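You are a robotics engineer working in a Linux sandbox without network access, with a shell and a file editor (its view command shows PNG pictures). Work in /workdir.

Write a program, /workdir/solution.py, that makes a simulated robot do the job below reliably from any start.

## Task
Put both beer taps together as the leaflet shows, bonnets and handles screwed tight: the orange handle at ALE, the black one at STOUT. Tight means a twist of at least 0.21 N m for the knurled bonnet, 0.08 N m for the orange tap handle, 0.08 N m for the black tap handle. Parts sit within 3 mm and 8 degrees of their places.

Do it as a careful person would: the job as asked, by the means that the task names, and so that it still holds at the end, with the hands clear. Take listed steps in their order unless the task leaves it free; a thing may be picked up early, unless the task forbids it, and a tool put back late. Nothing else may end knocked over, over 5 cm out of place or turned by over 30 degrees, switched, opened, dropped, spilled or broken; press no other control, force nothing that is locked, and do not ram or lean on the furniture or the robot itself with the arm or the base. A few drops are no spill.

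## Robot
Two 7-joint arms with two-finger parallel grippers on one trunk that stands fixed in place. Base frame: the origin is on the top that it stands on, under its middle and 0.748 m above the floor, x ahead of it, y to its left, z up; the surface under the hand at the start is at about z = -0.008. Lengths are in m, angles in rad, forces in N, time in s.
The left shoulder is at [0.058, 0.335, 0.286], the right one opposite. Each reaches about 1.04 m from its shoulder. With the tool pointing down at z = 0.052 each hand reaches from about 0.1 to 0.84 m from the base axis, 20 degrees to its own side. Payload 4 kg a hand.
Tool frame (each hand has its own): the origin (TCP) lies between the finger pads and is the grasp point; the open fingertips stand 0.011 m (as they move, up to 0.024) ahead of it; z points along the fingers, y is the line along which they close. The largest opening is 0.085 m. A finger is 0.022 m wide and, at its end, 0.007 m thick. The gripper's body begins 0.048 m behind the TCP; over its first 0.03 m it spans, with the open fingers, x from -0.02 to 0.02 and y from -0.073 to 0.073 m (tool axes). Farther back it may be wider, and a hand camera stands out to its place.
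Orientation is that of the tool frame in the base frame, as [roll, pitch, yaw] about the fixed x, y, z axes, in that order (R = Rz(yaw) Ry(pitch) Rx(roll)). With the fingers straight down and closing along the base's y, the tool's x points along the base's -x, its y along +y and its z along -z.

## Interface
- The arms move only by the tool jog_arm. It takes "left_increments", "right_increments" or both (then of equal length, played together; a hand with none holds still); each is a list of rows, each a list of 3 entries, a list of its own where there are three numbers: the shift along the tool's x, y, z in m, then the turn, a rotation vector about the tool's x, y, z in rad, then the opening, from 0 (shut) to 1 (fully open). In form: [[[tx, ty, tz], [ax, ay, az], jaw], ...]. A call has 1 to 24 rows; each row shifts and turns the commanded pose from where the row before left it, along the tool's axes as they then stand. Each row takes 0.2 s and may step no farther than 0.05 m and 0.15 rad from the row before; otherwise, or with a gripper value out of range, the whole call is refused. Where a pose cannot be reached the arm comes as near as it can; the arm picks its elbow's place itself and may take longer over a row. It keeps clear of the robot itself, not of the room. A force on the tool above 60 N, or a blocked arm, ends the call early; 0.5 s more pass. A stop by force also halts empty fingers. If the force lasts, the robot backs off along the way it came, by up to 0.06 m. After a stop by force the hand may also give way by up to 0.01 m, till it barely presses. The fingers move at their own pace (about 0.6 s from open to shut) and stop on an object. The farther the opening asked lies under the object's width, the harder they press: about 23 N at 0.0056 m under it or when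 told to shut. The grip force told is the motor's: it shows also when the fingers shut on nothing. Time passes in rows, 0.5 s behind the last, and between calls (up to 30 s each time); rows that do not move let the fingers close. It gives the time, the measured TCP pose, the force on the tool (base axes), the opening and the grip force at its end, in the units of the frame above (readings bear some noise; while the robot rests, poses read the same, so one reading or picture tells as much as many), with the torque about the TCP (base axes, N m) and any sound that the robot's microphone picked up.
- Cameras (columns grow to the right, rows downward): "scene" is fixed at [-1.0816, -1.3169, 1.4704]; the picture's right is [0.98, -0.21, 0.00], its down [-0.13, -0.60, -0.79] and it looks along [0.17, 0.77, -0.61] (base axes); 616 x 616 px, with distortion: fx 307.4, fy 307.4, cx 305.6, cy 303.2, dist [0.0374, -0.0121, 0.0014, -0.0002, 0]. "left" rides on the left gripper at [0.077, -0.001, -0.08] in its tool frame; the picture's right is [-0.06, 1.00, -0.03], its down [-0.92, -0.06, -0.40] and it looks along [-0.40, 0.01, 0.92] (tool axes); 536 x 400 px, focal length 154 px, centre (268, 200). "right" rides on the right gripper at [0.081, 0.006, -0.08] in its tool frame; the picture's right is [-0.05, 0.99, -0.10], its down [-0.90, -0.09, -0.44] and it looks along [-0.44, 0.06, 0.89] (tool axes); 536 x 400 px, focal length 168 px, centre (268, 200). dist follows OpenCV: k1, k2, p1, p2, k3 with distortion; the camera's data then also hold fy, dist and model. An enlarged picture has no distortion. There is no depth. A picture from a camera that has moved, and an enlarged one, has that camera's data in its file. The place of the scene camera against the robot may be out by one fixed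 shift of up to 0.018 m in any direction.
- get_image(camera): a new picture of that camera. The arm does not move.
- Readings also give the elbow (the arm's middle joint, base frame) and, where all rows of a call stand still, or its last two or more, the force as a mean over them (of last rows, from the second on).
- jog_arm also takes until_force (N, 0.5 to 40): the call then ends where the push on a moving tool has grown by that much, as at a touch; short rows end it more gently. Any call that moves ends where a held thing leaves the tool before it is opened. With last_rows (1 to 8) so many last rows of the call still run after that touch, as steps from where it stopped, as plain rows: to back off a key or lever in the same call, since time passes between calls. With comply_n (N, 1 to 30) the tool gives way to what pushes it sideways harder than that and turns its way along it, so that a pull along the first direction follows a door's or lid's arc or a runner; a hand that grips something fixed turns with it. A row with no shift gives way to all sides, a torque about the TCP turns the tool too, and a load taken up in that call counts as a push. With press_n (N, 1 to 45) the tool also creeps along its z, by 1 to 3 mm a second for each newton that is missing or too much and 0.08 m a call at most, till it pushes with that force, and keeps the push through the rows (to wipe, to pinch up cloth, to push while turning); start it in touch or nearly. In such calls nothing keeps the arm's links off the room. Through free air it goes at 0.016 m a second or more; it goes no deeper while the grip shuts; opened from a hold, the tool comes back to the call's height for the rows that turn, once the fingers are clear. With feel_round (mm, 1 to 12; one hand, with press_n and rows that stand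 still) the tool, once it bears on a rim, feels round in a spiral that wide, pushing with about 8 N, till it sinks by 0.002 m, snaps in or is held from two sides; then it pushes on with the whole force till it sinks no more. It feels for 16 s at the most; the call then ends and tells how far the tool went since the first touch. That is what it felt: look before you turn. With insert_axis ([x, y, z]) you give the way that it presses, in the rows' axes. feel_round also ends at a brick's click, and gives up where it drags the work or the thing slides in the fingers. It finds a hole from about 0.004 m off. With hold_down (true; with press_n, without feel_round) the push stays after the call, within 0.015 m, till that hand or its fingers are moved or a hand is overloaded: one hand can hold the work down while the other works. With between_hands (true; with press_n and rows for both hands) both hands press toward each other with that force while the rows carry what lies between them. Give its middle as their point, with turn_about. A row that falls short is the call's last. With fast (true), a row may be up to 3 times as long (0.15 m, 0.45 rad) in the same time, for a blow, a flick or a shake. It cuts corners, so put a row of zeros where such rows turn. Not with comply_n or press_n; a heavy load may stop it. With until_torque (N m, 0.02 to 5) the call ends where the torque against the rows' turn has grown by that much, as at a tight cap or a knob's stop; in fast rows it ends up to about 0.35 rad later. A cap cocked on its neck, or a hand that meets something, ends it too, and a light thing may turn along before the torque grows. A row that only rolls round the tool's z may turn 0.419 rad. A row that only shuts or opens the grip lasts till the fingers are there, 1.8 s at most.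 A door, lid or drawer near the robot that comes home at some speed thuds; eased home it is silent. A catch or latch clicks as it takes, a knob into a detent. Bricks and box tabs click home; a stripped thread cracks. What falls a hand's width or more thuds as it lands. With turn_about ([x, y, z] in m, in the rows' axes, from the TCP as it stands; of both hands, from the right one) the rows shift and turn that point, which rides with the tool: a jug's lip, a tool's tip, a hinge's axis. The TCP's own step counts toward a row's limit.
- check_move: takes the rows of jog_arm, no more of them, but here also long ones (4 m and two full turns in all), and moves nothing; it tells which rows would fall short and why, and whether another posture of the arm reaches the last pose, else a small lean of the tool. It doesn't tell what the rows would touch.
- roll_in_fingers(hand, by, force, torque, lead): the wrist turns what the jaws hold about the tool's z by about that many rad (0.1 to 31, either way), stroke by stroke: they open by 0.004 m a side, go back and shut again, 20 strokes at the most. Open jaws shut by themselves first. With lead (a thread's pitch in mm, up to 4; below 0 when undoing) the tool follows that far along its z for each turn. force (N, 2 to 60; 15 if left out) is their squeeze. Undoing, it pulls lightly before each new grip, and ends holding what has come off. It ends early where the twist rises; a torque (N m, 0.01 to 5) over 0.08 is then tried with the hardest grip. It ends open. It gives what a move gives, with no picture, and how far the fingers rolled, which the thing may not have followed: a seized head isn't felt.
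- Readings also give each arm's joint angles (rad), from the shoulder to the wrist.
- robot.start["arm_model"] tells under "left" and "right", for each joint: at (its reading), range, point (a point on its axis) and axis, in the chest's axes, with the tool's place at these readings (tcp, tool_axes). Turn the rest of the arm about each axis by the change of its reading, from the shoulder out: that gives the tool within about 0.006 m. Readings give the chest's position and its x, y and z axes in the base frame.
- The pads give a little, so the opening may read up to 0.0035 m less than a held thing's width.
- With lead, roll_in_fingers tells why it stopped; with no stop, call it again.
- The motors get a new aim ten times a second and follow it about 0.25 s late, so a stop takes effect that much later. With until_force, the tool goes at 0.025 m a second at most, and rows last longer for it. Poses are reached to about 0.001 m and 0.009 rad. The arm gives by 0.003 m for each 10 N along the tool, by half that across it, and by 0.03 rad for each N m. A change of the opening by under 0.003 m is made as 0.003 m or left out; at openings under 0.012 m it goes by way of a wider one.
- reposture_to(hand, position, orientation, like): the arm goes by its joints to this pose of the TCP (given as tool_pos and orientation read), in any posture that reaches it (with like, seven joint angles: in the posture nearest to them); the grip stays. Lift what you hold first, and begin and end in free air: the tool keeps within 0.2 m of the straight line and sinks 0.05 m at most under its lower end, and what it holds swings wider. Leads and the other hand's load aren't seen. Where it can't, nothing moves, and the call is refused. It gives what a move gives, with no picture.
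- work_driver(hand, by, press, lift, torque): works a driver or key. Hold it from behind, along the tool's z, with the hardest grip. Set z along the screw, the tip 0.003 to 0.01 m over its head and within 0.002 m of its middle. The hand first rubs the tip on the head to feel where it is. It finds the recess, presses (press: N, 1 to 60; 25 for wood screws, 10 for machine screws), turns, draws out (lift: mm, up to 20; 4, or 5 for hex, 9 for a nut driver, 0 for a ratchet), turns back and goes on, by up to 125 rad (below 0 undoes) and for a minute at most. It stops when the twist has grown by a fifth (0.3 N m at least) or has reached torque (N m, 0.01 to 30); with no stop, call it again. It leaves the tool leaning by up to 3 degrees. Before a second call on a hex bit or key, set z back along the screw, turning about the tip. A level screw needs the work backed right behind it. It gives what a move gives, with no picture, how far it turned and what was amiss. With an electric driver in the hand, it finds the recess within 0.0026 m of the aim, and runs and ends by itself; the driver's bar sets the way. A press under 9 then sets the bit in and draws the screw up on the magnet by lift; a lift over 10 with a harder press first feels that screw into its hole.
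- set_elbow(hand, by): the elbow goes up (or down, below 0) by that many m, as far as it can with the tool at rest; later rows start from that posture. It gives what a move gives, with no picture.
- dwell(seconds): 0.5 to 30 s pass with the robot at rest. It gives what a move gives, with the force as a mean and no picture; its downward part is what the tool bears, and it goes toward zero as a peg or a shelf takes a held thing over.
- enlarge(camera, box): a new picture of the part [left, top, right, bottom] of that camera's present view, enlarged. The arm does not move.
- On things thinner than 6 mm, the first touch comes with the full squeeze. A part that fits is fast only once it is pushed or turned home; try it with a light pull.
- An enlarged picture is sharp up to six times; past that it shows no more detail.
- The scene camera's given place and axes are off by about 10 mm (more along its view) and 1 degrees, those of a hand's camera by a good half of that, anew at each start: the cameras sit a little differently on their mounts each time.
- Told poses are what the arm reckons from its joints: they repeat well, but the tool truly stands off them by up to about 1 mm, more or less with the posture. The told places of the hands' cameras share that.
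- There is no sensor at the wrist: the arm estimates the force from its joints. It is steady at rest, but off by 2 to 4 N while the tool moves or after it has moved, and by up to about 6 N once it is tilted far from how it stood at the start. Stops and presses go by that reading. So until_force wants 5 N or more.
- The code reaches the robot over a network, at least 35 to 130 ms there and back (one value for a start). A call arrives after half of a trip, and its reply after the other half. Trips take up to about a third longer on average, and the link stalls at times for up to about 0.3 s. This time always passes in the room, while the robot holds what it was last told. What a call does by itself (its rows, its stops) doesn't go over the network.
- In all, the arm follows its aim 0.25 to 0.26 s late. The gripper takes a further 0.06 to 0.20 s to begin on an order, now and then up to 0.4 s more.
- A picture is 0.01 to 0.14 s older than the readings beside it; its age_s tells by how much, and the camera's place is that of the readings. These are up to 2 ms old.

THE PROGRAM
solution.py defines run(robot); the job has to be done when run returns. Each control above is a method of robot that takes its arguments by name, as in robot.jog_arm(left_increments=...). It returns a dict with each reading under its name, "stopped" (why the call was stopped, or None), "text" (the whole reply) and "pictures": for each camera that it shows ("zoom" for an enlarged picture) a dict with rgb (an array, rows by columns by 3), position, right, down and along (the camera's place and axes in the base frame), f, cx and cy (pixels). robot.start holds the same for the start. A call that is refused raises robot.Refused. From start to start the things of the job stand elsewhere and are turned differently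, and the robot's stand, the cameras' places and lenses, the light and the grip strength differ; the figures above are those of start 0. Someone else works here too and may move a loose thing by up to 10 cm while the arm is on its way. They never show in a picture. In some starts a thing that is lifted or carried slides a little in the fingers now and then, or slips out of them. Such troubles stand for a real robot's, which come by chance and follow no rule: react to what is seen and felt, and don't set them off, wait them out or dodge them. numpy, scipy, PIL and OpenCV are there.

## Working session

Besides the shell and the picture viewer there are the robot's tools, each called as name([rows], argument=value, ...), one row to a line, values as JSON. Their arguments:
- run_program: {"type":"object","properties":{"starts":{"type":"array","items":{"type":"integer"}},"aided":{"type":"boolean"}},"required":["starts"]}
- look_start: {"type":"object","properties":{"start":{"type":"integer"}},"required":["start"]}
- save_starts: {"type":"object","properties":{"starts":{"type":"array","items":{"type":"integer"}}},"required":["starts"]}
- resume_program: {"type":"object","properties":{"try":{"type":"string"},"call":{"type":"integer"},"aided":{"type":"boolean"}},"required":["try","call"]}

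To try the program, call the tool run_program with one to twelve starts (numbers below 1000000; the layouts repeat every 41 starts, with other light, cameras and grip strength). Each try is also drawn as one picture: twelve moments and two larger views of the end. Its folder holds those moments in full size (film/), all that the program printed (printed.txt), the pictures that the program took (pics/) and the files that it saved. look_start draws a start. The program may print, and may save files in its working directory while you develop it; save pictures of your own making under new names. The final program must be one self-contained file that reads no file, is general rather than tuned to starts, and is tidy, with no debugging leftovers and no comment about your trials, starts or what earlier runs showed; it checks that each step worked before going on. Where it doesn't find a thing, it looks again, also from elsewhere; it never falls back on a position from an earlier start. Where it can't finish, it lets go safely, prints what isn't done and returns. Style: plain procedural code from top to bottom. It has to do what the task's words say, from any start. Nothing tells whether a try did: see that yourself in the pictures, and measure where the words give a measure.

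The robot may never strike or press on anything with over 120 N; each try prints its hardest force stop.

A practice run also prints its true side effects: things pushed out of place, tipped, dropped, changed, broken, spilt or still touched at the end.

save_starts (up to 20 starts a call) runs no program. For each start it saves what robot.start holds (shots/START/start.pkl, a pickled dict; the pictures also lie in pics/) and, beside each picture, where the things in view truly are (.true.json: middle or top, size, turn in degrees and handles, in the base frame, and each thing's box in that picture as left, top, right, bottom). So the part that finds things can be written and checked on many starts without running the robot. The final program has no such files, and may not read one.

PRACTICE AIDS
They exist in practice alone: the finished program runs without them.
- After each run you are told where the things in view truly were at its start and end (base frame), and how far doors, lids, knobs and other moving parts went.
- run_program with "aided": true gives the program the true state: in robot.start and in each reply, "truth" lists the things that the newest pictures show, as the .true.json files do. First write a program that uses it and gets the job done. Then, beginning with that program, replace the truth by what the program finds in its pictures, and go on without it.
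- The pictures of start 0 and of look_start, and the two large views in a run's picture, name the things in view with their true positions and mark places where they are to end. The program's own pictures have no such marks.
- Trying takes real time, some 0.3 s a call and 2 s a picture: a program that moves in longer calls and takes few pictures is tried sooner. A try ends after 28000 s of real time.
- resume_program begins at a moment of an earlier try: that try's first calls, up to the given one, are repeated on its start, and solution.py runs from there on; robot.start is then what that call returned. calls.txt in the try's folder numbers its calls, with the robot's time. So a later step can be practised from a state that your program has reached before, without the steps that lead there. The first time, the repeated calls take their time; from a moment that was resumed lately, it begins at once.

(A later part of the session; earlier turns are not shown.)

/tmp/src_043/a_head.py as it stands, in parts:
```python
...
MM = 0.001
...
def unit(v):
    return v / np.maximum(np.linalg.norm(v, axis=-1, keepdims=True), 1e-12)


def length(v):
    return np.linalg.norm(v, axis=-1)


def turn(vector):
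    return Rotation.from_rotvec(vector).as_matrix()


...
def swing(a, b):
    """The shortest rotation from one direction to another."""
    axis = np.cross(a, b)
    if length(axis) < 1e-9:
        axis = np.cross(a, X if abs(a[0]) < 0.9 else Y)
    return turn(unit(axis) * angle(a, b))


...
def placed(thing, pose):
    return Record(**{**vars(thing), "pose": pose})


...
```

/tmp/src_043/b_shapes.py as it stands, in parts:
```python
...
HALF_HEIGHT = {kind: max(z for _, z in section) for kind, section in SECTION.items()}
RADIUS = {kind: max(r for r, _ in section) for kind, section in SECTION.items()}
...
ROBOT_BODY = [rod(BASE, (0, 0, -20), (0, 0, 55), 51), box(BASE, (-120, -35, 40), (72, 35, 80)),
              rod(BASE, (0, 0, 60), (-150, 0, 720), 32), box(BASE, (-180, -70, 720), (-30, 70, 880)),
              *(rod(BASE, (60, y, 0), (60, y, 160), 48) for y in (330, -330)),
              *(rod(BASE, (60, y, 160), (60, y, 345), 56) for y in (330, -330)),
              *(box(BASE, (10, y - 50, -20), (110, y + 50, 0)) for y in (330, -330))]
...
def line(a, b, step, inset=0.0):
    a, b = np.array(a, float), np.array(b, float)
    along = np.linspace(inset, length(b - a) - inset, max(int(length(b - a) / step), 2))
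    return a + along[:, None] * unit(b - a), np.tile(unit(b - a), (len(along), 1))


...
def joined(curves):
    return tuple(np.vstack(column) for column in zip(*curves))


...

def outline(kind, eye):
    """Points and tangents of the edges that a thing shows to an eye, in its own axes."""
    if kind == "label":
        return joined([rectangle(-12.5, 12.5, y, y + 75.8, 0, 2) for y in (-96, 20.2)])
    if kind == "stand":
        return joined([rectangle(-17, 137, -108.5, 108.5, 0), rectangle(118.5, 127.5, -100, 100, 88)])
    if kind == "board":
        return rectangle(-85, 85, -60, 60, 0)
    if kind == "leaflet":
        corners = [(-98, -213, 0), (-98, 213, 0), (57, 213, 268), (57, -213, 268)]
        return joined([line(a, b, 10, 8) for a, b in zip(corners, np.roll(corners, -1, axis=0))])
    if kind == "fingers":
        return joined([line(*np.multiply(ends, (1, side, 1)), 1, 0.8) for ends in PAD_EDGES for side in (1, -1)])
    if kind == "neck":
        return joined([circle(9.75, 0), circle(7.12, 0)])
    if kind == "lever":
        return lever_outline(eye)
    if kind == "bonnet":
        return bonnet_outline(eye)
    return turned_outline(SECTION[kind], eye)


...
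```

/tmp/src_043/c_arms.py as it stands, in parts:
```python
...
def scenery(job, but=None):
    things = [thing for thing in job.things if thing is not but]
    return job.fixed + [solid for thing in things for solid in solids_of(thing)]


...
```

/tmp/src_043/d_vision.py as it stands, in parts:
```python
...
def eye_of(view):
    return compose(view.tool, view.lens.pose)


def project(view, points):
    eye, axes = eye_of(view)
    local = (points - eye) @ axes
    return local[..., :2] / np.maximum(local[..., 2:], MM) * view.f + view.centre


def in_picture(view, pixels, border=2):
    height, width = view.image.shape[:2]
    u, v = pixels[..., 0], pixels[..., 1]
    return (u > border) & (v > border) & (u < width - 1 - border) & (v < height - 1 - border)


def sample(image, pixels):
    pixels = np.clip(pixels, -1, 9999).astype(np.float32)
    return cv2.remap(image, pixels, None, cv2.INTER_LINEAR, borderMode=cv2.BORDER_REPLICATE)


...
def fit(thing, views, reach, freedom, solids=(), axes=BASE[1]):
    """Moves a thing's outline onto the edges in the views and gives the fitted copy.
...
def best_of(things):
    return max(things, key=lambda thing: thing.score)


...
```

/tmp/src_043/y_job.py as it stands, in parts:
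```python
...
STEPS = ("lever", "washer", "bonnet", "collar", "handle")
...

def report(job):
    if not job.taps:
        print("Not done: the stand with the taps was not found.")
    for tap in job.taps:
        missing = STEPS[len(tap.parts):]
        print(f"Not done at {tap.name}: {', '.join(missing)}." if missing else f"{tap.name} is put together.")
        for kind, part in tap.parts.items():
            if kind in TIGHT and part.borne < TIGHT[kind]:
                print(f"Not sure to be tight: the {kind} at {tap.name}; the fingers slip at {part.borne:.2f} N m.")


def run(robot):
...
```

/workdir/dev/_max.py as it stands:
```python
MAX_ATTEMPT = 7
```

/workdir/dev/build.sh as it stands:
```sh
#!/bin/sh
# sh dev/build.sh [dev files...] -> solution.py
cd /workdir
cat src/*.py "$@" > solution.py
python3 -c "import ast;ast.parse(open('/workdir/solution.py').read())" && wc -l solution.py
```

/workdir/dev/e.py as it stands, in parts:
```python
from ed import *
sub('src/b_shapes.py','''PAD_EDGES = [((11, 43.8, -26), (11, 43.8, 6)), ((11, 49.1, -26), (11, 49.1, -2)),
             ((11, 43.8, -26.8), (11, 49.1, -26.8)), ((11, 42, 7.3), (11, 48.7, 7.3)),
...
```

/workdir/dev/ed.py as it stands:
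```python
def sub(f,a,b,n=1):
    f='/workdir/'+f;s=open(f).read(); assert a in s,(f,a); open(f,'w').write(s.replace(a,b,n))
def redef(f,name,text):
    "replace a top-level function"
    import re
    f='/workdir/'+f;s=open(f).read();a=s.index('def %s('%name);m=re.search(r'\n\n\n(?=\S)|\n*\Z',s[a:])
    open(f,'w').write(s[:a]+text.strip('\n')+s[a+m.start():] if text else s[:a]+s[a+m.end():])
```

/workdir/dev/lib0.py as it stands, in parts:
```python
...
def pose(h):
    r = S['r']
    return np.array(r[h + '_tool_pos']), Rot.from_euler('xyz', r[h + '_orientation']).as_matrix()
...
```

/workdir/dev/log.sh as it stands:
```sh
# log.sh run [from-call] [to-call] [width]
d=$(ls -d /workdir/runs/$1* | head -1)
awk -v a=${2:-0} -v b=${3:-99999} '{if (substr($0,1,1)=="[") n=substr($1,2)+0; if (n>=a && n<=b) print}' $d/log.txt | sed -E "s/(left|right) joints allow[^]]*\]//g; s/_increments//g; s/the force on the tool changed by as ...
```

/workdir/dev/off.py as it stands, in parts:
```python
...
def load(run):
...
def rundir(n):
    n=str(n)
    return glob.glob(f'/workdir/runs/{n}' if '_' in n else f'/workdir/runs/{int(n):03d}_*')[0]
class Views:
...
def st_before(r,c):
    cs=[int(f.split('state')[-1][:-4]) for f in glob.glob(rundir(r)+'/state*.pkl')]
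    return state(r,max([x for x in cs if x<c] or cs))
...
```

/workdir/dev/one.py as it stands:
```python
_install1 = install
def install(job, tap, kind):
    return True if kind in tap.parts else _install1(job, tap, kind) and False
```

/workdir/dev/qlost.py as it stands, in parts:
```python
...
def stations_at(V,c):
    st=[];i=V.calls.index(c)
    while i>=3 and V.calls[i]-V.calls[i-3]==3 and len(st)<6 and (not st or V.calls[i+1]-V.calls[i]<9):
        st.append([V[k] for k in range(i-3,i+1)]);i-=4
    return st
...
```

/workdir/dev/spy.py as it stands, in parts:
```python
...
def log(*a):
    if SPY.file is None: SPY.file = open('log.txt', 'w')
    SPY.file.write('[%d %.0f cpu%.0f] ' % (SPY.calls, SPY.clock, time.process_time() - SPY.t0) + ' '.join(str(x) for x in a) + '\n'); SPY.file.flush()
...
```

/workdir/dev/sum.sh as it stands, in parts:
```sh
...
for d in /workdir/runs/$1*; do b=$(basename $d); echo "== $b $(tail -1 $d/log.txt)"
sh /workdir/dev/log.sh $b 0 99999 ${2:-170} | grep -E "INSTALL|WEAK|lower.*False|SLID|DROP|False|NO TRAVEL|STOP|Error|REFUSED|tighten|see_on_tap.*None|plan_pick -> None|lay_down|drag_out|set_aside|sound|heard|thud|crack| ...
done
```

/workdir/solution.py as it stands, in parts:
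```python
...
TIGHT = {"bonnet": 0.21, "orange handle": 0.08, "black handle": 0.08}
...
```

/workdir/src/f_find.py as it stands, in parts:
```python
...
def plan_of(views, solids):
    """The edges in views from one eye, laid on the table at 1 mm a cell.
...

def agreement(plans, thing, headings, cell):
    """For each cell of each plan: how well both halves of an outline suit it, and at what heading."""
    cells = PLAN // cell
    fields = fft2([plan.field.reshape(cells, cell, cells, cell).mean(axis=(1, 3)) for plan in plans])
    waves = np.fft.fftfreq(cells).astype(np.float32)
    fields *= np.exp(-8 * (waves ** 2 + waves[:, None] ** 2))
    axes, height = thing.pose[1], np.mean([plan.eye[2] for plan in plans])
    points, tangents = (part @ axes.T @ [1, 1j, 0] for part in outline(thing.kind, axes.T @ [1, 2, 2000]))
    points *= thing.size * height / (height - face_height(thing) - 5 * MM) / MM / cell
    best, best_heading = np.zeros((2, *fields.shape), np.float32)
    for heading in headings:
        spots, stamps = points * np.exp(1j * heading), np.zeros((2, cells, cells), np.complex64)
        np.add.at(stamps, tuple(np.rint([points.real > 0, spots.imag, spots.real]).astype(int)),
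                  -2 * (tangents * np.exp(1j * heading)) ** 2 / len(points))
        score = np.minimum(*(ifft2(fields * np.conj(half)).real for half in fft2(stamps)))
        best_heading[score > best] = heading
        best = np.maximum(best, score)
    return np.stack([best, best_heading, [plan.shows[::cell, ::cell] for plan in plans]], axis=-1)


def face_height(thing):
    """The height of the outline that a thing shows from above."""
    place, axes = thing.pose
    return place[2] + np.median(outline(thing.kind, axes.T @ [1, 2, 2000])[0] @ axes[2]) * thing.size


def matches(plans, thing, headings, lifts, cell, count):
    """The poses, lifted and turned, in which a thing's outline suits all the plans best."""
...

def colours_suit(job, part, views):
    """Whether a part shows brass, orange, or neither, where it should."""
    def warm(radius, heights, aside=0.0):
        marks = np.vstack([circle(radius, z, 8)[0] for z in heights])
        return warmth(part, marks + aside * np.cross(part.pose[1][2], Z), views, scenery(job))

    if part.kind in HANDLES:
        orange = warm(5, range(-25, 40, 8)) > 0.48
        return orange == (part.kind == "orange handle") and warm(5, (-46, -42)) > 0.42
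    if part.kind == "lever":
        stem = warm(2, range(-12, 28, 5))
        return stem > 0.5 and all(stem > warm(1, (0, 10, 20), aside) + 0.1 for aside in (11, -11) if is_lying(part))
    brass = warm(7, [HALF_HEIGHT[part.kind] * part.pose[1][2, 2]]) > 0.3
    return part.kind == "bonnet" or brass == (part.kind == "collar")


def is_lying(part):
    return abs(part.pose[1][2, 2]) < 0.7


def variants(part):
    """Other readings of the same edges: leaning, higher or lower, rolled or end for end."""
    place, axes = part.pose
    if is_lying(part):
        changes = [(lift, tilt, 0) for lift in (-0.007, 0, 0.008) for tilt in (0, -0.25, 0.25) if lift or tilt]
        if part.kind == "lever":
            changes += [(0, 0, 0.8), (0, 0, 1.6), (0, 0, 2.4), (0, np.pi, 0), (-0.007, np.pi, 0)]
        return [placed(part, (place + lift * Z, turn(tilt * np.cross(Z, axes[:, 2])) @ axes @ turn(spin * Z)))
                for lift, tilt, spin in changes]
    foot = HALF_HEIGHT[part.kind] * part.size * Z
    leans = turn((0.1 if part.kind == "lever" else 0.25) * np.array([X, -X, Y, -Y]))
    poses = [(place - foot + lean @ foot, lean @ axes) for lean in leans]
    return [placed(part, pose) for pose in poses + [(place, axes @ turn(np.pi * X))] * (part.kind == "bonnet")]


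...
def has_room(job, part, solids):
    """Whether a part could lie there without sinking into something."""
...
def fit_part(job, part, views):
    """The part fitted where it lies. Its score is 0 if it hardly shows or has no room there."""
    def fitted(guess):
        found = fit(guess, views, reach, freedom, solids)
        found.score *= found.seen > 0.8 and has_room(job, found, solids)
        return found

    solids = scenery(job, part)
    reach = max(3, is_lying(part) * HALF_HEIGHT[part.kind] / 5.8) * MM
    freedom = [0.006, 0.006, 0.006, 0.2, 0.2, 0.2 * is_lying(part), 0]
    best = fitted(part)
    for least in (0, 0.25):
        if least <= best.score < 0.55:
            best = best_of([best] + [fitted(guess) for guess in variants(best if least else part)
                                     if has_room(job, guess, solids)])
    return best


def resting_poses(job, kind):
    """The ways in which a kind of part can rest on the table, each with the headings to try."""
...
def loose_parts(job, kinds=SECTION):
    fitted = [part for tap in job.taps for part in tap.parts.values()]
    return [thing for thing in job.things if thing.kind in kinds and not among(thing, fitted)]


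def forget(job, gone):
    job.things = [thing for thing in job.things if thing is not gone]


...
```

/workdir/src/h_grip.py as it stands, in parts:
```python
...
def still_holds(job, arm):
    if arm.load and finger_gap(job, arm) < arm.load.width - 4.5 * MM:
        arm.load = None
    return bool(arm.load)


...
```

```bash
cd /workdir && python3 - <<'EOF'
import sys; sys.path.insert(0,'/workdir/dev')
from ed import *
sub('src/b_shapes.py','''def outline(kind, eye):''','''def knurl(eye, count):
    """Five points on each of so many lines along the side of a bonnet that faces an eye."""
    ribs = turn(np.linspace(-1, 1, count)[:, None] * Z) @ unit(eye * [1, 1, 0]) * RADIUS["bonnet"]
    return joined([line(rib - 6.5 * Z, rib + 4 * Z, 2) for rib in ribs])


def outline(kind, eye):''')
sub('src/f_find.py','''    axes, height = thing.pose[1], np.mean([plan.eye[2] for plan in plans])
    points, tangents = (part @ axes.T @ [1, 1j, 0] for part in outline(thing.kind, axes.T @ [1, 2, 2000]))
''','''    height = np.mean([plan.eye[2] for plan in plans])
    points, tangents = (part @ [1, 1j, 0] for part in from_above(thing))
''')
sub('src/f_find.py','''def agreement(''','''def from_above(thing):
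    """Points and tangents of the edges that a thing shows from far above, in base axes."""
    eye = thing.pose[1].T @ [1, 2, 2000]
    curves = [outline(thing.kind, eye)]
    if thing.kind == "bonnet" and is_lying(thing):
        curves.append(knurl(eye, 11))
    return [part @ thing.pose[1].T for part in joined(curves)]


def face_height(thing):
    return thing.pose[0][2] + np.median(from_above(thing)[0][:, 2]) * thing.size


def agreement(''')
sub('src/f_find.py','''def face_height(thing):
    """The height of the outline that a thing shows from above."""
    place, axes = thing.pose
    return place[2] + np.median(outline(thing.kind, axes.T @ [1, 2, 2000])[0] @ axes[2]) * thing.size


''','')
sub('src/f_find.py','''def colours_suit(''','''def ribbing(bonnet, views):
    """The share of the contrast on a bonnet's side that runs in stripes along it."""
    (place, axes), shares = bonnet.pose, [0.0]
    for view in views:
        pixels = project(view, place + knurl((eye_of(view)[0] - place) @ axes, 41)[0] @ axes.T * bonnet.size)
        if in_picture(view, pixels).all():
            steps = np.diff(sample(view.image, pixels.reshape(41, 5, 2)), axis=0)
            shares.append(np.mean(steps.mean(axis=1) ** 2) / (np.mean(steps ** 2) + view.grain ** 2))
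    return max(shares)


def colours_suit(''')
EOF
cd dev; cat > /tmp/q11.py <<'EOF'
import sys; sys.path.insert(0,'/workdir/dev')
import off
from qlost import *
cases=[('045_start59',(.565,-.284,.011),0,2000),('043_start65',(.0034,-.057,.012),420,670),('043_start68',(9,9,9),400,640)]
for r,T,c0,c1 in cases[:1] if sys.argv[1]=='0' else cases[1:]:
  V=Views(r);job=st_before(r,1000 if '59' in r else 600);T=np.array(T);job.wanted='bonnet'
  for p in loose_parts(job,['bonnet']): forget(job,p)
  L=[(int(m[1]),int(m[2])) for l in open(rundir(r)+'/log.txt') for m in [re.match(r'\[(\d+) .*> find_parts +\[(\d+)\]',l)] if m]
  for c,n in L:
    if not c0<c<c1: continue
    st=stations_at(V,c)[:n];views=sum(st,[])
    plans=[plan_of(v,job.fixed) for v in st]
    G=matches(plans,*resting_poses(job,'bonnet')[2],np.arange(0,0.024,0.003),2,60)
    out=[]
    for k,g in enumerate(G):
        true=length((g.pose[0]-T)[:2])<.02
        if k<5 or (true and k<15):
            f=fit_part(job,g,views)
            if f.score>.33 or true: out.append('%s%d s%.2f r%.2f/%.2f'%('*'*int(true),k,f.score,ribbing(g,views),ribbing(f,views)))
    print(r,c,n,' | '.join(out),flush=True)
EOF
(python3 /tmp/q11.py 0 & python3 /tmp/q11.py 1; wait)
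```

```text
045_start59 767 3 
043_start65 449 3 0 s0.33 r0.98/0.98 | *11 s0.29 r0.27/0.65 | *14 s0.29 r0.30/0.65
045_start59 801 3 
043_start65 559 6 3 s0.45 r0.75/0.84 | *9 s0.38 r0.83/0.93
045_start59 841 6 *0 s0.55 r0.91/0.98 | 1 s0.38 r0.64/0.36 | 2 s0.38 r0.65/0.35 | 3 s0.38 r0.65/0.36 | 4 s0.37 r0.66/0.33
043_start65 588 3 
045_start59 866 3 
043_start65 612 3 *0 s0.21 r0.69/0.71 | *1 s0.25 r0.69/0.66 | *2 s0.32 r0.69/0.74 | *3 s0.29 r0.69/0.70 | *4 s0.28 r0.69/0.70 | *5 s0.20 r0.69/0.73
045_start59 890 3 
043_start65 638 3 
045_start59 915 3 0 s0.39 r0.50/0.20 | 1 s0.39 r0.56/0.24
043_start65 668 3 *0 s0.42 r0.80/0.81 | *1 s0.44 r0.76/0.76 | *2 s0.41 r0.72/0.76 | *3 s0.41 r0.67/0.66
045_start59 956 6 *0 s0.47 r0.93/0.87 | *1 s0.40 r0.91/0.97
043_start68 435 6 4 s0.35 r0.84/0.87
045_start59 984 3 1 s0.33 r0.96/0.91 | 2 s0.34 r0.96/0.90 | 4 s0.33 r0.96/0.92
043_start68 460 3 
045_start59 1013 3 *0 s0.37 r0.97/0.93 | *1 s0.34 r0.92/0.98 | 2 s0.35 r0.94/0.98 | 3 s0.33 r0.96/0.98 | *5 s0.33 r0.94/0.97
043_start68 488 3 
045_start59 1037 3 *0 s0.43 r0.82/0.82
043_start68 529 6 
045_start59 1079 6 *0 s0.33 r0.95/0.84 | *1 s0.41 r0.98/0.97 | *2 s0.24 r0.84/0.83 | *3 s0.35 r0.90/0.84
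043_start68 564 3 
045_start59 1113 3 
043_start68 605 6 
043_start68 632 3 
```

```bash
cd /workdir && python3 - <<'EOF'
import sys; sys.path.insert(0,'/workdir/dev')
from ed import *
redef('src/f_find.py','ribbing','')
redef('src/b_shapes.py','knurl','''def knurl(eye):
    """The ribs on the side of a bonnet that faces an eye."""
    ribs = turn(np.linspace(-1, 1, 11)[:, None] * Z) @ unit(eye * [1, 1, 0]) * RADIUS["bonnet"]
    return joined([line(rib - 6.5 * Z, rib + 4 * Z, 2) for rib in ribs])
''')
sub('src/f_find.py','knurl(eye, 11)','knurl(eye)')
redef('src/f_find.py','variants','''def overturned(part):
    """A bonnet the other way up, which looks much the same; nothing for other parts."""
    return [placed(part, (part.pose[0], part.pose[1] @ turn(np.pi * X)))] * (part.kind == "bonnet")


def variants(part):
    """Other readings of the same edges: leaning, higher or lower, rolled or end for end."""
    place, axes = part.pose
    if is_lying(part):
        changes = [(lift, tilt, 0) for lift in (-0.007, 0, 0.008) for tilt in (0, -0.25, 0.25) if lift or tilt]
        if part.kind == "lever":
            changes += [(0, 0, 0.8), (0, 0, 1.6), (0, 0, 2.4), (0, np.pi, 0), (-0.007, np.pi, 0)]
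        poses = [(place + lift * Z, turn(tilt * np.cross(Z, axes[:, 2])) @ axes @ turn(spin * Z))
                 for lift, tilt, spin in changes]
    else:
        foot = HALF_HEIGHT[part.kind] * part.size * Z
        leans = turn((0.1 if part.kind == "lever" else 0.25) * np.array([X, -X, Y, -Y]))
        poses = [(place - foot + lean @ foot, lean @ axes) for lean in leans]
    return [placed(part, pose) for pose in poses] + overturned(part)
''')
sub('src/f_find.py','''                                     if has_room(job, guess, solids)])
    return best
''','''                                     if has_room(job, guess, solids)])
    return best_of([best] + [fitted(guess) for guess in overturned(best)])
''')
EOF
cd dev; cat > /tmp/q12.py <<'EOF'
import sys; sys.path.insert(0,'/workdir/dev')
import off
from qlost import *
for f in sorted(glob.glob('/workdir/runs/04[0-4]*/log.txt'))[int(sys.argv[1])::2]:
    r=f.split('/')[-2];V=Views(r);last=None;out=[]
    for l in open(f):
        m=re.match(r'\[(\d+) .*> inspect +\w+ <bonnet p \[([^]]*)\] z \[([^]]*)\].*-> True',l)
        if m: last=(int(m[1]),np.array(m[2].split(),float)*MM,np.array(m[3].split(),float))
        if '> pick' in l and last:
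            c,p,z=last;last=None
            if 'True' not in l: continue
            job=st_before(r,c);job.wanted='bonnet'
            if r<'041': job.fixed=ROBOT_BODY+job.fixed[8:]
            for q in loose_parts(job,['bonnet']): forget(job,q)
            i=V.calls.index(c);views=[V[i-1],V[i]]
            b=Record(kind='bonnet',size=job.size,pose=(p,swing(Z,unit(z))))
            how=views,.003,[0.006, 0.006, 0.006, 0.2, 0.2, 0, 0],scenery(job)
            out.append('%s%.2f/%.2f'%('v'*int(z[2]<0),fit(b,*how).score,fit(overturned(b)[0],*how).score))
    print(r[:3]+r[9:],*out,end=' | ',flush=True)
EOF
(python3 /tmp/q12.py 0 > /tmp/o0 & python3 /tmp/q12.py 1 > /tmp/o1; wait); cat /tmp/o0 /tmp/o1; echo; sh par.sh qlost.py 045_start59 bonnet 565 -284 11 830 1080 2>&1 | sed -E 's/ [0-9.]+\/[0-9.]+//g' | cut -c1-250
```

```text
04012 0.71/0.37 0.75/0.40 | 04017 0.71/0.34 0.71/0.40 0.71/0.37 | 04021 | 04023 0.71/0.38 0.71/0.38 | 04025 0.75/0.38 0.75/0.38 | 04027 0.70/0.36 0.69/0.34 | 04117 0.70/0.34 0.71/0.36 | 04122 0.75/0.35 0.73/0.36 | 04131 0.70/0.36 0.69/0.35 | 04133 0.67/0.38 0.72/0.39 | 04135 0.73/0.37 0.67/0.35 | 04137 0.69/0.34 v0.57/0.33 0.70/0.38 | 04221 0.66/0.41 0.72/0.40 | 04251 0.65/0.40 0.66/0.36 | 04253 0.72/0.37 0.76/0.42 | 04255 0.77/0.36 0.74/0.34 | 04257 0.71/0.34 0.73/0.40 | 04275 0.72/0.38 0.69/0.34 | 04358 0.72/0.35 0.69/0.35 0.70/0.38 0.72/0.43 | 04364 0.71/0.37 0.72/0.37 v0.62/0.34 | 04366 0.72/0.35 0.75/0.38 0.72/0.39 | 04368 0.76/0.35 0.73/0.37 | 04468 v0.64/0.36 | 04013 0.72/0.37 0.69/0.36 | 04018 0.73/0.41 0.72/0.37 | 04022 0.72/0.35 0.73/0.37 | 04024 0.71/0.37 0.67/0.35 | 04026 0.70/0.37 0.69/0.35 | 04028 0.74/0.36 0.74/0.37 | 04121 | 04127 0.69/0.36 0.70/0.37 | 04132 0.71/0.39 v0.59/0.35 | 04134 0.72/0.38 0.74/0.40 | 04136 0.67/0.33 0.67/0.36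 | 04138 0.67/0.38 0.73/0.36 | 04250 0.70/0.37 0.68/0.38 0.72/0.36 | 04252 0.74/0.39 0.71/0.36 | 04254 0.64/0.37 0.74/0.36 | 04256 0.71/0.38 0.71/0.39 | 04262 0.75/0.39 0.72/0.39 | 04276 0.73/0.39 0.70/0.36 | 04359 0.72/0.39 0.70/0.36 v0.66/0.38 | 04365 0.72/0.35 0.72/0.40 0.71/0.38 | 04367 0.69/0.38 0.74/0.38 | 04369 0.72/0.36 0.67/0.33 | 
045_start59 841 6 31s *0.55/3.0 ['bonnet p [ 565.8 -283.7    9.5] z [0.639 0.769 0.   ] yaw 140.3 size 0.960 score 0.55 seen 3.0']
045_start59 890 3 28s []
045_start59 956 6 35s *0.27/1.9 *0.27/1.8 *0.28/1.9 *0.25/1.8 *0.47/1.8 *0.40/1.8 ['bonnet p [ 564.9 -284.    21.7] z [0.683 0.729 0.057] yaw 136.9 size 0.960 score 0.47 seen 1.8']
045_start59 1013 3 27s *0.21/1.1 *0.22/1.0 *0.33/1.4 *0.34/1.2 *0.33/1.1 *0.36/1.5 ['bonnet p [261.8  73.2   5.7] z [ 0.957  0.061 -0.284] yaw -86.2 size 0.960 score 0.37 seen 2.7']
045_start59 1079 6 45s *0.27/2.0 *0.25/2.0 *0.27/2.0 *0.28/2.0 *0.27/2.0 *0.39/2.0 *0.41/2.0 *0.27/2.0 *0.35/2.0 ['bonnet p [ 564.7 -283.2   11.8] z [ 0.624  0.781 -0.004] yaw 141.4 size 0.960 score 0.41 seen 2.0']
045_start59 866 3 27s []
045_start59 915 3 31s ['bonnet p [309.7  76.1  21.9] z [ 0.924 -0.351 -0.153] yaw 69.3 size 0.960 score 0.39 seen 2.1']
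045_start59 984 3 32s ['bonnet p [426.8 -57.5  14.7] z [-0.657  0.752 -0.058] yaw -138.9 size 0.960 score 0.35 seen 1.0']
045_start59 1037 3 23s *0.25/7.0 *0.25/7.0 *0.55/8.0 ['bonnet p [ 565.1 -283.3    9.9] z [0.645 0.764 0.012] yaw -40.1 size 0.960 score 0.55 seen 8.0']
```

```bash
cd /workdir && sh dev/build.sh dev/spy.py dev/_state.py dev/full.py dev/one.py dev/_max.py
```

```text
2192 solution.py
```

resume_program(try="043_start59", call=743)

```text
start 59: the program ran to its end; ended at 1673 s after 211 calls; force stops 0; side effects: none; picture: runs/047_start59/film.png
truly, at the start (base frame, m): tap lever middle [0.343, 0.298, 0.032], turned 92.0 degrees; bearing washer middle [0.285, 0.305, 0.024], turned -79.0 degrees; brass collar middle [0.445, 0.207, 0.001], turned 110.0 degrees; tap lever middle [0.277, -0.237, 0.032], turned -84.0 degrees; bearing washer middle [0.219, -0.228, 0.024], turned 87.0 degrees; brass collar middle [0.205, -0.066, 0.001], turned 118.0 degrees; knurled bonnet middle [0.225, 0.336, 0.004], turned -50.0 degrees; orange tap handle middle [0.46, -0.085, 0.008], turned -138.0 degrees; knurled bonnet middle [0.336, -0.088, 0.009], turned 147.0 degrees; black tap handle middle [0.427, 0.224, 0.008], turned 170.0 degrees; drying board middle [0.316, 0.254, 0.011], turned -88.0 degrees; tap leaflet middle [0.618, 0.162, 0.134], turned -88.0 degrees; drying board middle [0.248, -0.28, 0.011], turned -90.0 degrees
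truly, at the end (base frame, m): tap lever middle [0.322, 0.072, 0.087], turned 95.0 degrees; bearing washer middle [0.327, -0.039, 0.085], turned -115.0 degrees; tap lever middle [0.327, -0.04, 0.087], turned 91.0 degrees; brass collar middle [0.205, -0.066, 0.001], turned 118.0 degrees; knurled bonnet middle [0.322, 0.072, 0.083], turned -37.0 degrees; orange tap handle middle [0.46, -0.085, 0.008], turned -138.0 degrees; knurled bonnet middle [0.327, -0.039, 0.083], turned 146.0 degrees; black tap handle middle [0.427, 0.224, 0.008], turned 170.0 degrees; drying board middle [0.248, -0.28, 0.011], turned -90.0 degrees
Not done at ALE: collar, handle.
Not done at STOUT: collar, handle.
```

```bash
cd /workdir && sh dev/log.sh 047_start59 0 9000 200 | grep -E '> |^ bonnet|CHECK' | grep -v 'bonnet p \[32[12]' | head -60
```

```text
[743 0] CHECKPOINT 743 INSTALL STOUT bonnet
[743 0] > plan_pick -> None 
[767 1294] > find_parts [3] -> None 
 bonnet p [255.6 65. 3.7] z [-0.041 0.951 0.307] score 0.35 seen 3.9
[767 1294] > inspect left <bonnet p [261.7 87.4 30.1] z [0.997 0.047 0.06 ] score 0.35 seen 3.9> -> False 
[767 1294] > plan_pick -> None 
[767 1294] > plan_pick -> None 
[791 1340] > find_parts [3] -> None 
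[791 1340] > inspect left <bonnet p [255.6 65. 3.7] z [-0.041 0.951 0.307] score 0.35 seen 3.9> -> False 
[791 1340] > plan_pick -> None 
[831 1399] > find_parts [6] -> None 
 bonnet p [ 565.4 -283.9 10.5] z [0.643 0.766 0.004] score 0.57 seen 4.3
[831 1399] > plan_pick -> None 
[837 1435] > inspect right <bonnet p [ 565.4 -283.5 10.6] z [0.64 0.768 0.003] score 0.57 seen 4.3> -> True 
[837 1435] > plan_pick -> None 
[837 1435] > plan_pick -> right <bonnet p [ 565.4 -283.5 10.6] z [0.64 0.768 0.003] score 0.57 seen 4.3> <grip p [ 565. -284. 30.] z [ 0. 0. -1.] gap 42 cost 0.62> 
[837 1435] > plan_pick -> right <bonnet p [ 565.4 -283.5 10.6] z [0.64 0.768 0.003] score 0.57 seen 4.3> <grip p [ 565. -284. 30.] z [ 0. 0. -1.] gap 42 cost 0.62> 
[843 1445] > inspect right <bonnet p [ 565.5 -283.4 10.7] z [0.64 0.769 0.002] score 0.57 seen 4.3> -> True 
[843 1445] > plan_pick -> right <bonnet p [ 565.5 -283.4 10.7] z [0.64 0.769 0.002] score 0.57 seen 4.3> <grip p [ 565. -283. 30.] z [ 0. 0. -1.] gap 42 cost 0.62> 
[849 1455] > grasp -> True 
[851 1457] > fit_load -> <bonnet p [ 565.7 -283.3 65.3] z [0.637 0.771 0.003] score 0.68 seen 0.8> moved [0.1 0. 0.4] turn 0
[851 1457] > pick -> True 
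[856 1470] > lay_down right -> None 
[875 1484] > find_parts [3] -> None 
 bonnet p [129.4 130. 4.7] z [0.001 0.004 1. ] score 0.80 seen 7.1
[875 1484] > tidy_up right -> None 
[896 1510] > find_parts [3] -> None 
 bonnet p [129.4 130. 4.7] z [0.001 0.004 1. ] score 0.80 seen 7.1
[896 1510] > set_aside [1] -> True 
[896 1510] > plan_pick -> right <bonnet p [129.4 130. 4.7] z [0.001 0.004 1. ] score 0.80 seen 7.1> <grip p [129. 130. 24.] z [-0. -0. -1.] gap 42 cost 0.01> 
[903 1521] > inspect right <bonnet p [129.6 130.1 5.1] z [-0. 0. 1.] score 0.80 seen 7.1> -> True 
[903 1521] > plan_pick -> right <bonnet p [129.6 130.1 5.1] z [-0. 0. 1.] score 0.80 seen 7.1> <grip p [130. 130. 25.] z [ 0. -0. -1.] gap 42 cost 0.00> 
[908 1529] > grasp -> True 
[910 1532] > fit_load -> <bonnet p [128.8 130.9 60. ] z [-0.005 -0.001 1. ] score 0.75 seen 0.9> moved [ 0.2 -0. 0.2] turn 0
[910 1532] > pick -> True 
[913 1537] > fit_load -> <bonnet p [327.6 -40.1 157.3] z [0.003 0.001 1. ] score 0.65 seen 0.9> moved [-0.1 -0.2 0.2] turn 0
[917 1542] > line_up right STOUT [0. 0. 0.] -> True (<bonnet p [ 0.2 -0.2 20.2] z [ 0.001 -0.01 -1. ] score 0.70 seen 1.0>, rise 43.2)
[918 1547] > lower right STOUT -> True 
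[921 1560] > put_on right STOUT -> True 
[929 1568] > see_on_tap right STOUT bonnet -> <bonnet p [327. -39.5 86.4] z [-0.002 -0. 1. ] score 0.68 seen 1.8> rise 2.9 off [-0.2 -0.1]
[935 1584] > grasp -> True 
[937 1640] > roll_part right 10 0.26 -> None 10.001
[938 1652] > roll_part right 10 0.26 -> the twist at the wrist rose to the torque asked for 0.192
[943 1659] > tighten right -> 0.31 [0.31, 0.44] grip 32
[952 1668] > see_on_tap right STOUT bonnet -> <bonnet p [327. -39.5 82.8] z [ 0.001 -0.003 1. ] score 0.65 seen 1.8> rise -0.7 off [-0.2 -0.1]
[954 1672] CHECKPOINT 954 end
```

```bash
cd /workdir && cp -r src /tmp/src_047 && cat src/c_arms.py && sed -n 1,111p src/i_fit.py
```

```text
# ---------------------------------------------------------------- the arms

UPPER_ARM, FOREARM, WRIST_TO_TCP = 0.4208, 0.3143, 0.3095


def shoulder(hand):
    return np.array([0.06, 0.33 * SIDE[hand], 0.2858])


def posture(hand, place, axes):
    """Joint angles and elbow with which an arm reaches tool poses, elbow up.

    The angles are those of the left arm; the right one's rolling joints read negated.
    """
    pointing = axes[..., 2]
    span = place - WRIST_TO_TCP * pointing - shoulder(hand)
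    far = np.clip(length(span), 0.12, UPPER_ARM + FOREARM - 1e-6)
    out = unit(span * [1, 1, 0])
    lean = angle(span, Z) - np.arccos((UPPER_ARM ** 2 + far ** 2 - FOREARM ** 2) / (2 * UPPER_ARM * far))
    upper = np.sin(lean)[..., None] * out + np.cos(lean)[..., None] * Z
    fore = unit(span - UPPER_ARM * upper)
    hinge = unit(np.cross(fore, pointing))
    joints = [-np.arctan2(out[..., 1], out[..., 0]), lean, 0 * lean, angle(upper, fore),
              angle_about(fore, np.cross(Z, out), hinge), angle(fore, pointing),
              angle_about(pointing, hinge, -axes[..., 1])]
    return np.stack(joints, axis=-1), shoulder(hand) + UPPER_ARM * upper


def slack(hand, place, axes):
    """How far, in rad, the arm stays from its nearest joint stop at tool poses."""
    joints = posture(hand, place, axes)[0]
    low = np.array([-2.4, -1.5, -1.0, 0.4, -2.6, 0.12, -3.1])
    high = np.array([2.4, 2.1, 1.0, 2.53, 2.6, 2.02, 3.1])
    return np.minimum(joints - low, high - joints).min(axis=-1)


def rolled(hand, place, pointing, roll):
    """Tool axes that point as asked, with the last joint at this roll."""
    sideways = unit(np.cross(pointing, [0.6, 0.0, 0.8]))
    axes = np.stack([np.cross(sideways, pointing), sideways, pointing], axis=-1)
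    missing = roll - posture(hand, place, axes)[0][..., 6]
    return axes @ turn(missing[..., None] * Z)


def tool_pose(job, arm):
    return (np.array(job.reading[arm.hand + "_tool_pos"]),
            Rotation.from_euler("xyz", job.reading[arm.hand + "_orientation"]).as_matrix())


def finger_gap(job, arm):
    return job.reading[arm.hand + "_finger_gap"]


def wrist_roll(job, arm):
    return SIDE[arm.hand] * job.reading[arm.hand + "_joint angles"][6]


def carried(job, arm):
    """The part in a hand, with its pose in the base frame."""
    return placed(arm.load, compose(tool_pose(job, arm), arm.load.pose))


def arm_solids(job, arm):
    pose = tool_pose(job, arm)
    elbow = np.array(job.reading[arm.hand + "_elbow"])
    wrist = pose[0] - WRIST_TO_TCP * pose[1][:, 2]
    links = [rod(BASE, a, b + 0.05 * unit(b - a), 0.055, 1)
             for a, b in ((shoulder(arm.hand), elbow), (elbow, wrist))]
    return links + hand_solids(pose, finger_gap(job, arm))


def scenery(job, but=None):
    things = [thing for thing in job.things if thing is not but]
    return job.fixed + [solid for thing in things for solid in solids_of(thing)]


def obstacles(job, arm, but=None):
    return scenery(job, but) + job.keep_out + arm_solids(job, job.arms[OTHER[arm.hand]])


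def clearance(hand, solids, places, axes, gap, load=None):
    """Least distance from the hand, its load and the forearm to the solids, for each pose."""
    balls = hand_balls(gap)
    if load:
        middles, radius = spine(load)
        balls = np.vstack([balls, np.column_stack([middles, np.full(len(middles), radius)])])
    points = places[:, None] + balls[:, :3] @ axes.transpose(0, 2, 1)
    wrist = places[:, None] - np.linspace(0.125, WRIST_TO_TCP, 7)[:, None] * axes[:, None, :, 2]
    elbow = posture(hand, places, axes)[1][:, None]
    forearm = wrist[:, -1:] + np.linspace(0, 1, 8)[:, None] * (elbow - wrist[:, -1:])
    return np.hstack([distance(solids, points, 0.04) - balls[:, 3], distance(solids, wrist, 0.07) - 0.044,
                      distance(solids, forearm, 0.085) - 0.058]).min(axis=1)


def stacked(poses):
    return np.array([pose[0] for pose in poses]), np.array([pose[1] for pose in poses])


def straight(start, goal, step=0.045):
    """Poses, a row apart, on the straight way from one pose to another."""
    twist = turn_between(start[1], goal[1])
    count = int(max(length(goal[0] - start[0]) / step, length(twist) / 0.14)) + 1
    return [(start[0] + t * (goal[0] - start[0]), start[1] @ turn(t * twist))
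            for t in np.arange(1, count + 1) / count]


def rows_for(arm, poses):
    opening = float(np.clip(arm.gap / WIDEST, 0, 1))
    return [[(a[1].T @ (b[0] - a[0])).tolist(), turn_between(a[1], b[1]).tolist(), opening]
            for a, b in zip([arm.aim] + poses, poses)]


def catch_up(job, arm):
    """Takes the hand's measured pose as its aim, after the robot has steered by itself."""
    place, axes = tool_pose(job, arm)
    arm.aim = place, axes if length(turn_between(axes, arm.aim[1])) > 0.007 else arm.aim[1]


def jog(job, arm, poses, **options):
    """Takes a hand through poses that lie a row apart. Tells why it stopped early, if it did."""
    for first in range(0, len(poses), 24):
        some = poses[first:first + 24]
        job.reading = job.robot.jog_arm(**{arm.hand + "_increments": rows_for(arm, some)}, **options)
        arm.aim, reached = some[-1], tool_pose(job, arm)
        short = (length(reached[0] - arm.aim[0]) > 8 * MM
                 or length(turn_between(reached[1], arm.aim[1])) > 0.05)
        if short or job.reading["stopped"] or "press_n" in options:
            catch_up(job, arm)
        if job.reading["stopped"] or (short and "press_n" not in options):
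            return job.reading["stopped"] or "fell short"
    return None


def move(job, arm, goal, step=0.045, **options):
    return jog(job, arm, straight(arm.aim, goal, step) + [goal], **options)


def settle(job, arm, goal, tip=BASE[0], **options):
    """Eases a hand to a pose and takes out what a tip on it misses its place by."""
    catch_up(job, arm)
    stop = move(job, arm, goal, 0.008, **options)
    for _ in range(3):
        place, axes = tool_pose(job, arm)
        miss = place + axes @ tip - goal[0] - goal[1] @ tip
        if stop or length(miss) < 0.45 * MM:
            break
        arm.aim = shifted(goal, miss)
        stop = move(job, arm, goal)
    return stop


def set_gap(job, arm, gap):
    arm.gap = gap
    jog(job, arm, [arm.aim] * 2)


def crossing(job, arm, start, goal, curved):
    """Poses from one pose to another on which neither wrist nor elbow meets its stop; None if one would."""
    t = np.linspace(0, 1, 400)[:, None]
    places = start[0] + t * (goal[0] - start[0])
    if curved:
        out = (places - shoulder(arm.hand)) * [1, 1, 0]
        radius = length(out[0]) + t * (length(out[-1]) - length(out[0]))
        places += unit(out) * (radius + curved * np.sin(np.pi * t)) - out
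    first, last = (posture(arm.hand, *pose)[0][6] for pose in (start, goal))
    first += 2 * np.pi * round((wrist_roll(job, arm) - first) / (2 * np.pi))
    pointing = unit(start[1][:, 2] + t * (goal[1][:, 2] - start[1][:, 2]))
    axes = rolled(arm.hand, places, pointing, first + t[:, 0] * (last - first))
    twists = Rotation.from_matrix(axes[:-1].transpose(0, 2, 1) @ axes[1:]).magnitude()
    rows = np.maximum(length(np.diff(places, axis=0)) / 0.04, twists / 0.12)
    total = np.cumsum(rows)
    marks = np.linspace(0, total[-1], int(total[-1]) + 2)[1:-1]
    poses = [(places[k], axes[k]) for k in np.searchsorted(total, marks)] + [goal]
    bends = posture(arm.hand, *stacked(poses))[0][:, 3]
    return poses if rows.max() < 0.24 and bends.min() > 0.38 and bends.max() < 2.52 else None


def lifted(hand, pose, height):
    """A pose raised to a height, and drawn in where the arm is too short for that."""
    place = pose[0] + max(height - pose[0][2], 0) * Z
    span = place - WRIST_TO_TCP * pose[1][:, 2] - shoulder(hand)
    too_far = length(span[:2]) - np.sqrt(max(0.717 ** 2 - span[2] ** 2, 0))
    return place - max(too_far, 0) * unit(span * [1, 1, 0]), pose[1]


def side_step(room, pose):
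    """The pose beside another from which a hand can rise most freely."""
    def tightness(shift):
        way = [shifted(pose, t * shift) for t in steps] + [shifted(pose, shift + 0.15 * t * Z) for t in steps]
        return np.sum(np.maximum(1 - room(way) / 0.016, 0) ** 4) + length(shift)

    steps = np.linspace(0.1, 1, 10)
    shifts = [aside + up * far * Z for far in (0.015, 0.035, 0.07) for aside in circle(far, 0, 12)[0] for up in (0, 1)]
    return shifted(pose, min([0 * Z] + shifts, key=tightness))


def routes(job, arm, goal):
    """Ways to a pose, up, across and down, that clear everything: the lowest first, then those with side steps."""
    def room(poses):
        return clearance(arm.hand, solids, *stacked(poses), max(arm.gap, finger_gap(job, arm)), arm.load)

    def least_room(poses):
        return room([pose for a, b in zip(poses, poses[1:]) for pose in straight(a, b, 0.01)]).min()

    solids = obstacles(job, arm)
    at_ends = room([arm.aim, goal]).min() - 1.5 * MM
    for stepping, margin in ((False, 5 * MM), (True, 2 * MM)):
        start, end = (side_step(room, pose) if stepping else pose for pose in (arm.aim, goal))
        for height in np.arange(np.clip(min(start[0][2], end[0][2]), 0.1, 0.5), 0.56, 0.045):
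            up, over = lifted(arm.hand, start, height), lifted(arm.hand, end, height)
            if min(least_room([arm.aim, start, up]), least_room([over, end, goal])) < min(at_ends, margin):
                continue
            for curved in (0, 0.001, 0.08, -0.08):
                across = crossing(job, arm, up, over, curved)
                if across and least_room([up] + across) > 12 * MM:
                    way = straight(start, up) + across + straight(over, end)
                    yield straight(arm.aim, start, 0.008) + way + straight(end, goal, 0.008) if stepping else way


def can_follow(job, arm, poses):
    every = -(-len(poses) // 22)
    rows = rows_for(arm, poses[:-2][::every] + poses[-2:])
    try:
        return "fall short" not in job.robot.check_move(**{arm.hand + "_increments": rows})["text"]
    except job.robot.Refused:
        return False


def raise_elbow(job, arm):
    """Brings an elbow that has wandered aside back to the top, where the plans expect it."""
    if length(posture(arm.hand, *tool_pose(job, arm))[1] - job.reading[arm.hand + "_elbow"]) > 0.05:
        try:
            job.reading = job.robot.set_elbow(hand=arm.hand, by=0.1)
        except job.robot.Refused:
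            return
        catch_up(job, arm)


def travel(job, arm, goal, onward=()):
    """Takes a hand to a pose by a clear way, if the poses onward are in reach too."""
    raise_elbow(job, arm)
    for poses in islice(routes(job, arm, goal), 3):
        if can_follow(job, arm, poses + list(onward)):
            return not jog(job, arm, poses + [goal] * 2)
    return False


def reposture(job, arm, pose):
    """Goes to a pose by the joints, into the posture with the elbow up."""
    like = posture(arm.hand, *pose)[0] * np.resize([SIDE[arm.hand], 1], 7)
    try:
        job.reading = job.robot.reposture_to(
            hand=arm.hand, position=pose[0].tolist(), like=like.tolist(),
            orientation=Rotation.from_matrix(pose[1]).as_euler("xyz").tolist())
    except job.robot.Refused:
        return travel(job, arm, pose)
    arm.aim = tool_pose(job, arm)
    return not job.reading["stopped"]


def ready_pose(arm):
    place = np.array([0.33, 0.22 * SIDE[arm.hand], 0.39])
    return place, rolled(arm.hand, place, -Z, 0.0)


def park(job, arm):
    """Lifts an arm high over its own column, out of the other's way."""
    if not arm.parked:
        travel(job, arm, ready_pose(arm))
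        place = np.array([0.31, 0.33 * SIDE[arm.hand], 0.7])
        arm.parked = reposture(job, arm, (place, rolled(arm.hand, place, unit(X - Z), 0.0)))


def wake(job, arm):
    if arm.parked:
        arm.parked = not reposture(job, arm, ready_pose(arm))


def use(job, arm):
    park(job, job.arms[OTHER[arm.hand]])
    wake(job, arm)


# ---------------------------------------------------------------- fitting parts on a tap

# The twist, in N m, that counts as tight, and the threads' pitch in mm.
TIGHT = {"bonnet": 0.21, "orange handle": 0.08, "black handle": 0.08}
PITCH = 1.5
SEATED = 2.8 * MM

# How far the stem reaches into a part before it meets the bore.
HOLLOW = {"bonnet": 12.5 * MM}


def end_of(part, way):
    return part.pose[0] + way * HALF_HEIGHT[part.kind] * part.size * part.pose[1][:, 2]


def rise(tap, part):
    """How far a part stands over its place on a tap."""
    return part.pose[0][2] - tap.pose[0][2] - HOME[part.kind] * tap.size


def top_of(thing):
    return end_of(thing, 1) if thing.kind in SECTION else thing.pose[0]


def see_mouth(job, arm, tap, view):
    """The top of a tap's neck or stem, as it shows in a view beside the hand's load."""
    guides = [tap.parts[kind] for kind in ("lever", "bonnet") if kind in tap.parts] or [tap]
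    mouth, shifts = top_of(guides[0]), []
    for guide in guides:
        found = fit_about(guide, 2 * MM, [view], 0.002, [0.002, 0.002, 0, 0.004, 0.004, 0, 0],
                          scenery(job, guide) + solids_of(carried(job, arm)))
        shift = (top_of(found) - mouth) * [1, 1, 0]
        if found.score > 0.33 and length(shift) < 4.5 * MM:
            shifts.append(shift)
    return mouth + np.mean(shifts or [0], axis=0)


def line_up(job, arm, tap, aside):
    """Holds a part's lower end just over the neck or stem, by a picture that shows both."""
    def over(mouth, height):
        middle = mouth + (height + HALF_HEIGHT[arm.load.kind] * job.size) * Z
        return compose((middle, heading), invert(arm.load.pose))

    top, heading = top_of(tap.parts.get("lever", tap)), heading_over(job, arm, tap, arm.load)
    if heading is None or not travel(job, arm, over(top, 0.035), [over(top, 0)]):
        return False
    view = snap_at(job, arm, carried(job, arm), 0.03)
    if not still_holds(job, arm) or not see_load(job, arm, view):
        return False
    goal = over(see_mouth(job, arm, tap, view), 0.003)
    settle(job, arm, shifted(goal, goal[1] @ aside * [1, 1, 0]), end_of(arm.load, -1))
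    return still_holds(job, arm)


def twist(job, arm, angles, **options):
    """Turns a hand clockwise about its load's upright axis, through these angles, as far as it has room."""
    middle, (place, axes) = compose(arm.aim, arm.load.pose)[0], arm.aim
    poses = [(middle + one @ (place - middle), one @ axes) for one in turn(-np.array(angles)[:, None] * Z)]
    room = clearance(arm.hand, scenery(job), *stacked(poses), finger_gap(job, arm))
    jog(job, arm, poses[:np.cumprod(room > 0).sum()], **options)


def find_slot(job, arm, tap):
    """Turns a lever to and fro under a light push. True once its tang has dropped into the slot."""
    way = -np.copysign(0.4, wrist_roll(job, arm))
    for by in (-0.4 * way, 0.8 * way, -1.2 * way) + (way,) * 9:
        if not still_holds(job, arm) or rise(tap, carried(job, arm)) > 0.016:
            return False
        if rise(tap, carried(job, arm)) < 5 * MM:
            return True
        twist(job, arm, np.linspace(0, by, 12), press_n=5, insert_axis=(-Z @ arm.aim[1]).tolist())
    return False


def lower(job, arm, tap):
    """Lowers a lined-up part into the neck or over the stem. Lifts it again if it won't go."""
    def sink():
        depth = rise(tap, carried(job, arm)) + 1.5 * MM
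        move(job, arm, shifted(arm.aim, -depth * Z), 0.002, until_force=6)

    start = tool_pose(job, arm)[0][2]
    sink()
    if still_holds(job, arm) and start - tool_pose(job, arm)[0][2] > 7 * MM + HOLLOW.get(arm.load.kind, 0):
        if arm.load.kind != "lever" or rise(tap, carried(job, arm)) < SEATED:
            return True
        if find_slot(job, arm, tap):
            sink()
            return True
    move(job, arm, shifted(arm.aim, (start + 0.02 - arm.aim[0][2]) * Z), 0.006)
    return False


def put_on(job, arm, tap):
    """Puts a part on a tap, trying a little aside if it catches, and lets go. False if it didn't go on."""
    for x, y in ((0, 0), (0, 0), (1, 0), (-1, 0), (0, 1), (0, -1), (2, 0), (-2, 0)):
        if not still_holds(job, arm) or not line_up(job, arm, tap, np.array([x, y, 0]) * MM):
            return False
        if lower(job, arm, tap):
            if arm.load.kind in TIGHT and angle(arm.aim[1][:, 2], -Z) < 0.1 and rise(tap, carried(job, arm)) < 0.009:
                start_thread(job, arm)
            let_go(job, arm)
            return True
    return False


def start_thread(job, arm):
    """One long turn of the wrist under a light push."""
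    angles = np.arange(0, min(2.7 - wrist_roll(job, arm), 5.2), 0.22)
    if len(angles) > 1:
        twist(job, arm, angles, press_n=4, until_torque=0.25)
```

```bash
cd /workdir && python3 - <<'EOF'
import sys; sys.path.insert(0,'/workdir/dev')
from ed import *
redef('src/y_job.py','report','''def report(job):
    if not job.taps:
        print("Not done: the stand with the taps was not found.")
    for tap in job.taps:
        left_out = ", ".join(STEPS[len(tap.parts):])
        print(f"Not done at {tap.name}: {left_out}." if left_out else f"{tap.name} is put together.")
        for kind, part in tap.parts.items():
            if kind in TIGHT:
                verdict = "is tight" if part.borne >= TIGHT[kind] else "may not be tight"
                print(f"  The {kind} {verdict}: it bore {part.borne:.2f} N m.")
''')
sub('src/h_grip.py','''< arm.load.width - 4.5 * MM:
        arm.load = None
''','''< arm.load.width - 4.5 * MM:
        print(f"The {arm.load.kind} has slipped out of the {arm.hand} hand.")
        arm.load = None
''')
EOF
sh dev/build.sh && python3 - <<'EOF'
import ast,re,builtins,collections
s=open('/workdir/solution.py').read();t=ast.parse(s)
print('long lines',[i+1 for i,l in enumerate(s.split('\n')) if len(l)>120])
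loads=collections.Counter(n.id for n in ast.walk(t) if isinstance(n,ast.Name) and isinstance(n.ctx,ast.Load))
top=[]
for n in t.body:
    if isinstance(n,ast.FunctionDef): top.append(n.name)
    elif isinstance(n,ast.Assign): top+=[m.id for x in n.targets for m in ast.walk(x) if isinstance(m,ast.Name)]
    elif isinstance(n,(ast.Import,ast.ImportFrom)): top+=[a.asname or a.name for a in n.names]
print('unused',[n for n in top if not loads[n]],'dups',[n for n,c in collections.Counter(top).items() if c>1])
for f in t.body:
    if isinstance(f,ast.FunctionDef):
        st={n.id for n in ast.walk(f) if isinstance(n,ast.Name) and isinstance(n.ctx,ast.Store)}|{n.arg for n in ast.walk(f) if isinstance(n,ast.arg)}|{n.name for n in ast.walk(f) if isinstance(n,(ast.FunctionDef,ast.ExceptHandler)) and n is not f and n.name}
        ld={n.id for n in ast.walk(f) if isinstance(n,ast.Name) and isinstance(n.ctx,ast.Load)}
        if st-ld-{'_'}: print(f.name,'unused local',st-ld-{'_'})
        if ld-st-set(top)-set(dir(builtins)): print(f.name,'UNDEFINED',ld-st-set(top)-set(dir(builtins)))
        if st&set(top): print(f.name,'shadows',st&set(top))
print(re.findall(r'.*\b(?:open\(|truth|pickle|debug|trial|TODO).*',s))
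print([l for l in s.split('\n') if 'print(' in l])
EOF
tail -c 200 solution.py | cat -A | tail -3
```

```text
2056 solution.py
long lines []
unused ['run'] dups []
rolled shadows {'missing'}
straight shadows {'twist'}
edges_near shadows {'rise', 'line'}
plan_of shadows {'rise'}
[]
['        print(f"The {arm.load.kind} has slipped out of the {arm.hand} hand.")', '        print("Not done: the stand with the taps was not found.")', '        print(f"Not done at {tap.name}: {left_out}." if left_out else f"{tap.name} is put together.")', '                print(f"  The {kind} {verdict}: it bore {part.borne:.2f} N m.")', '        print("The robot refused a move:", refusal)']
        print("The robot refused a move:", refusal)$
    stand_clear(job)$
    report(job)$
```

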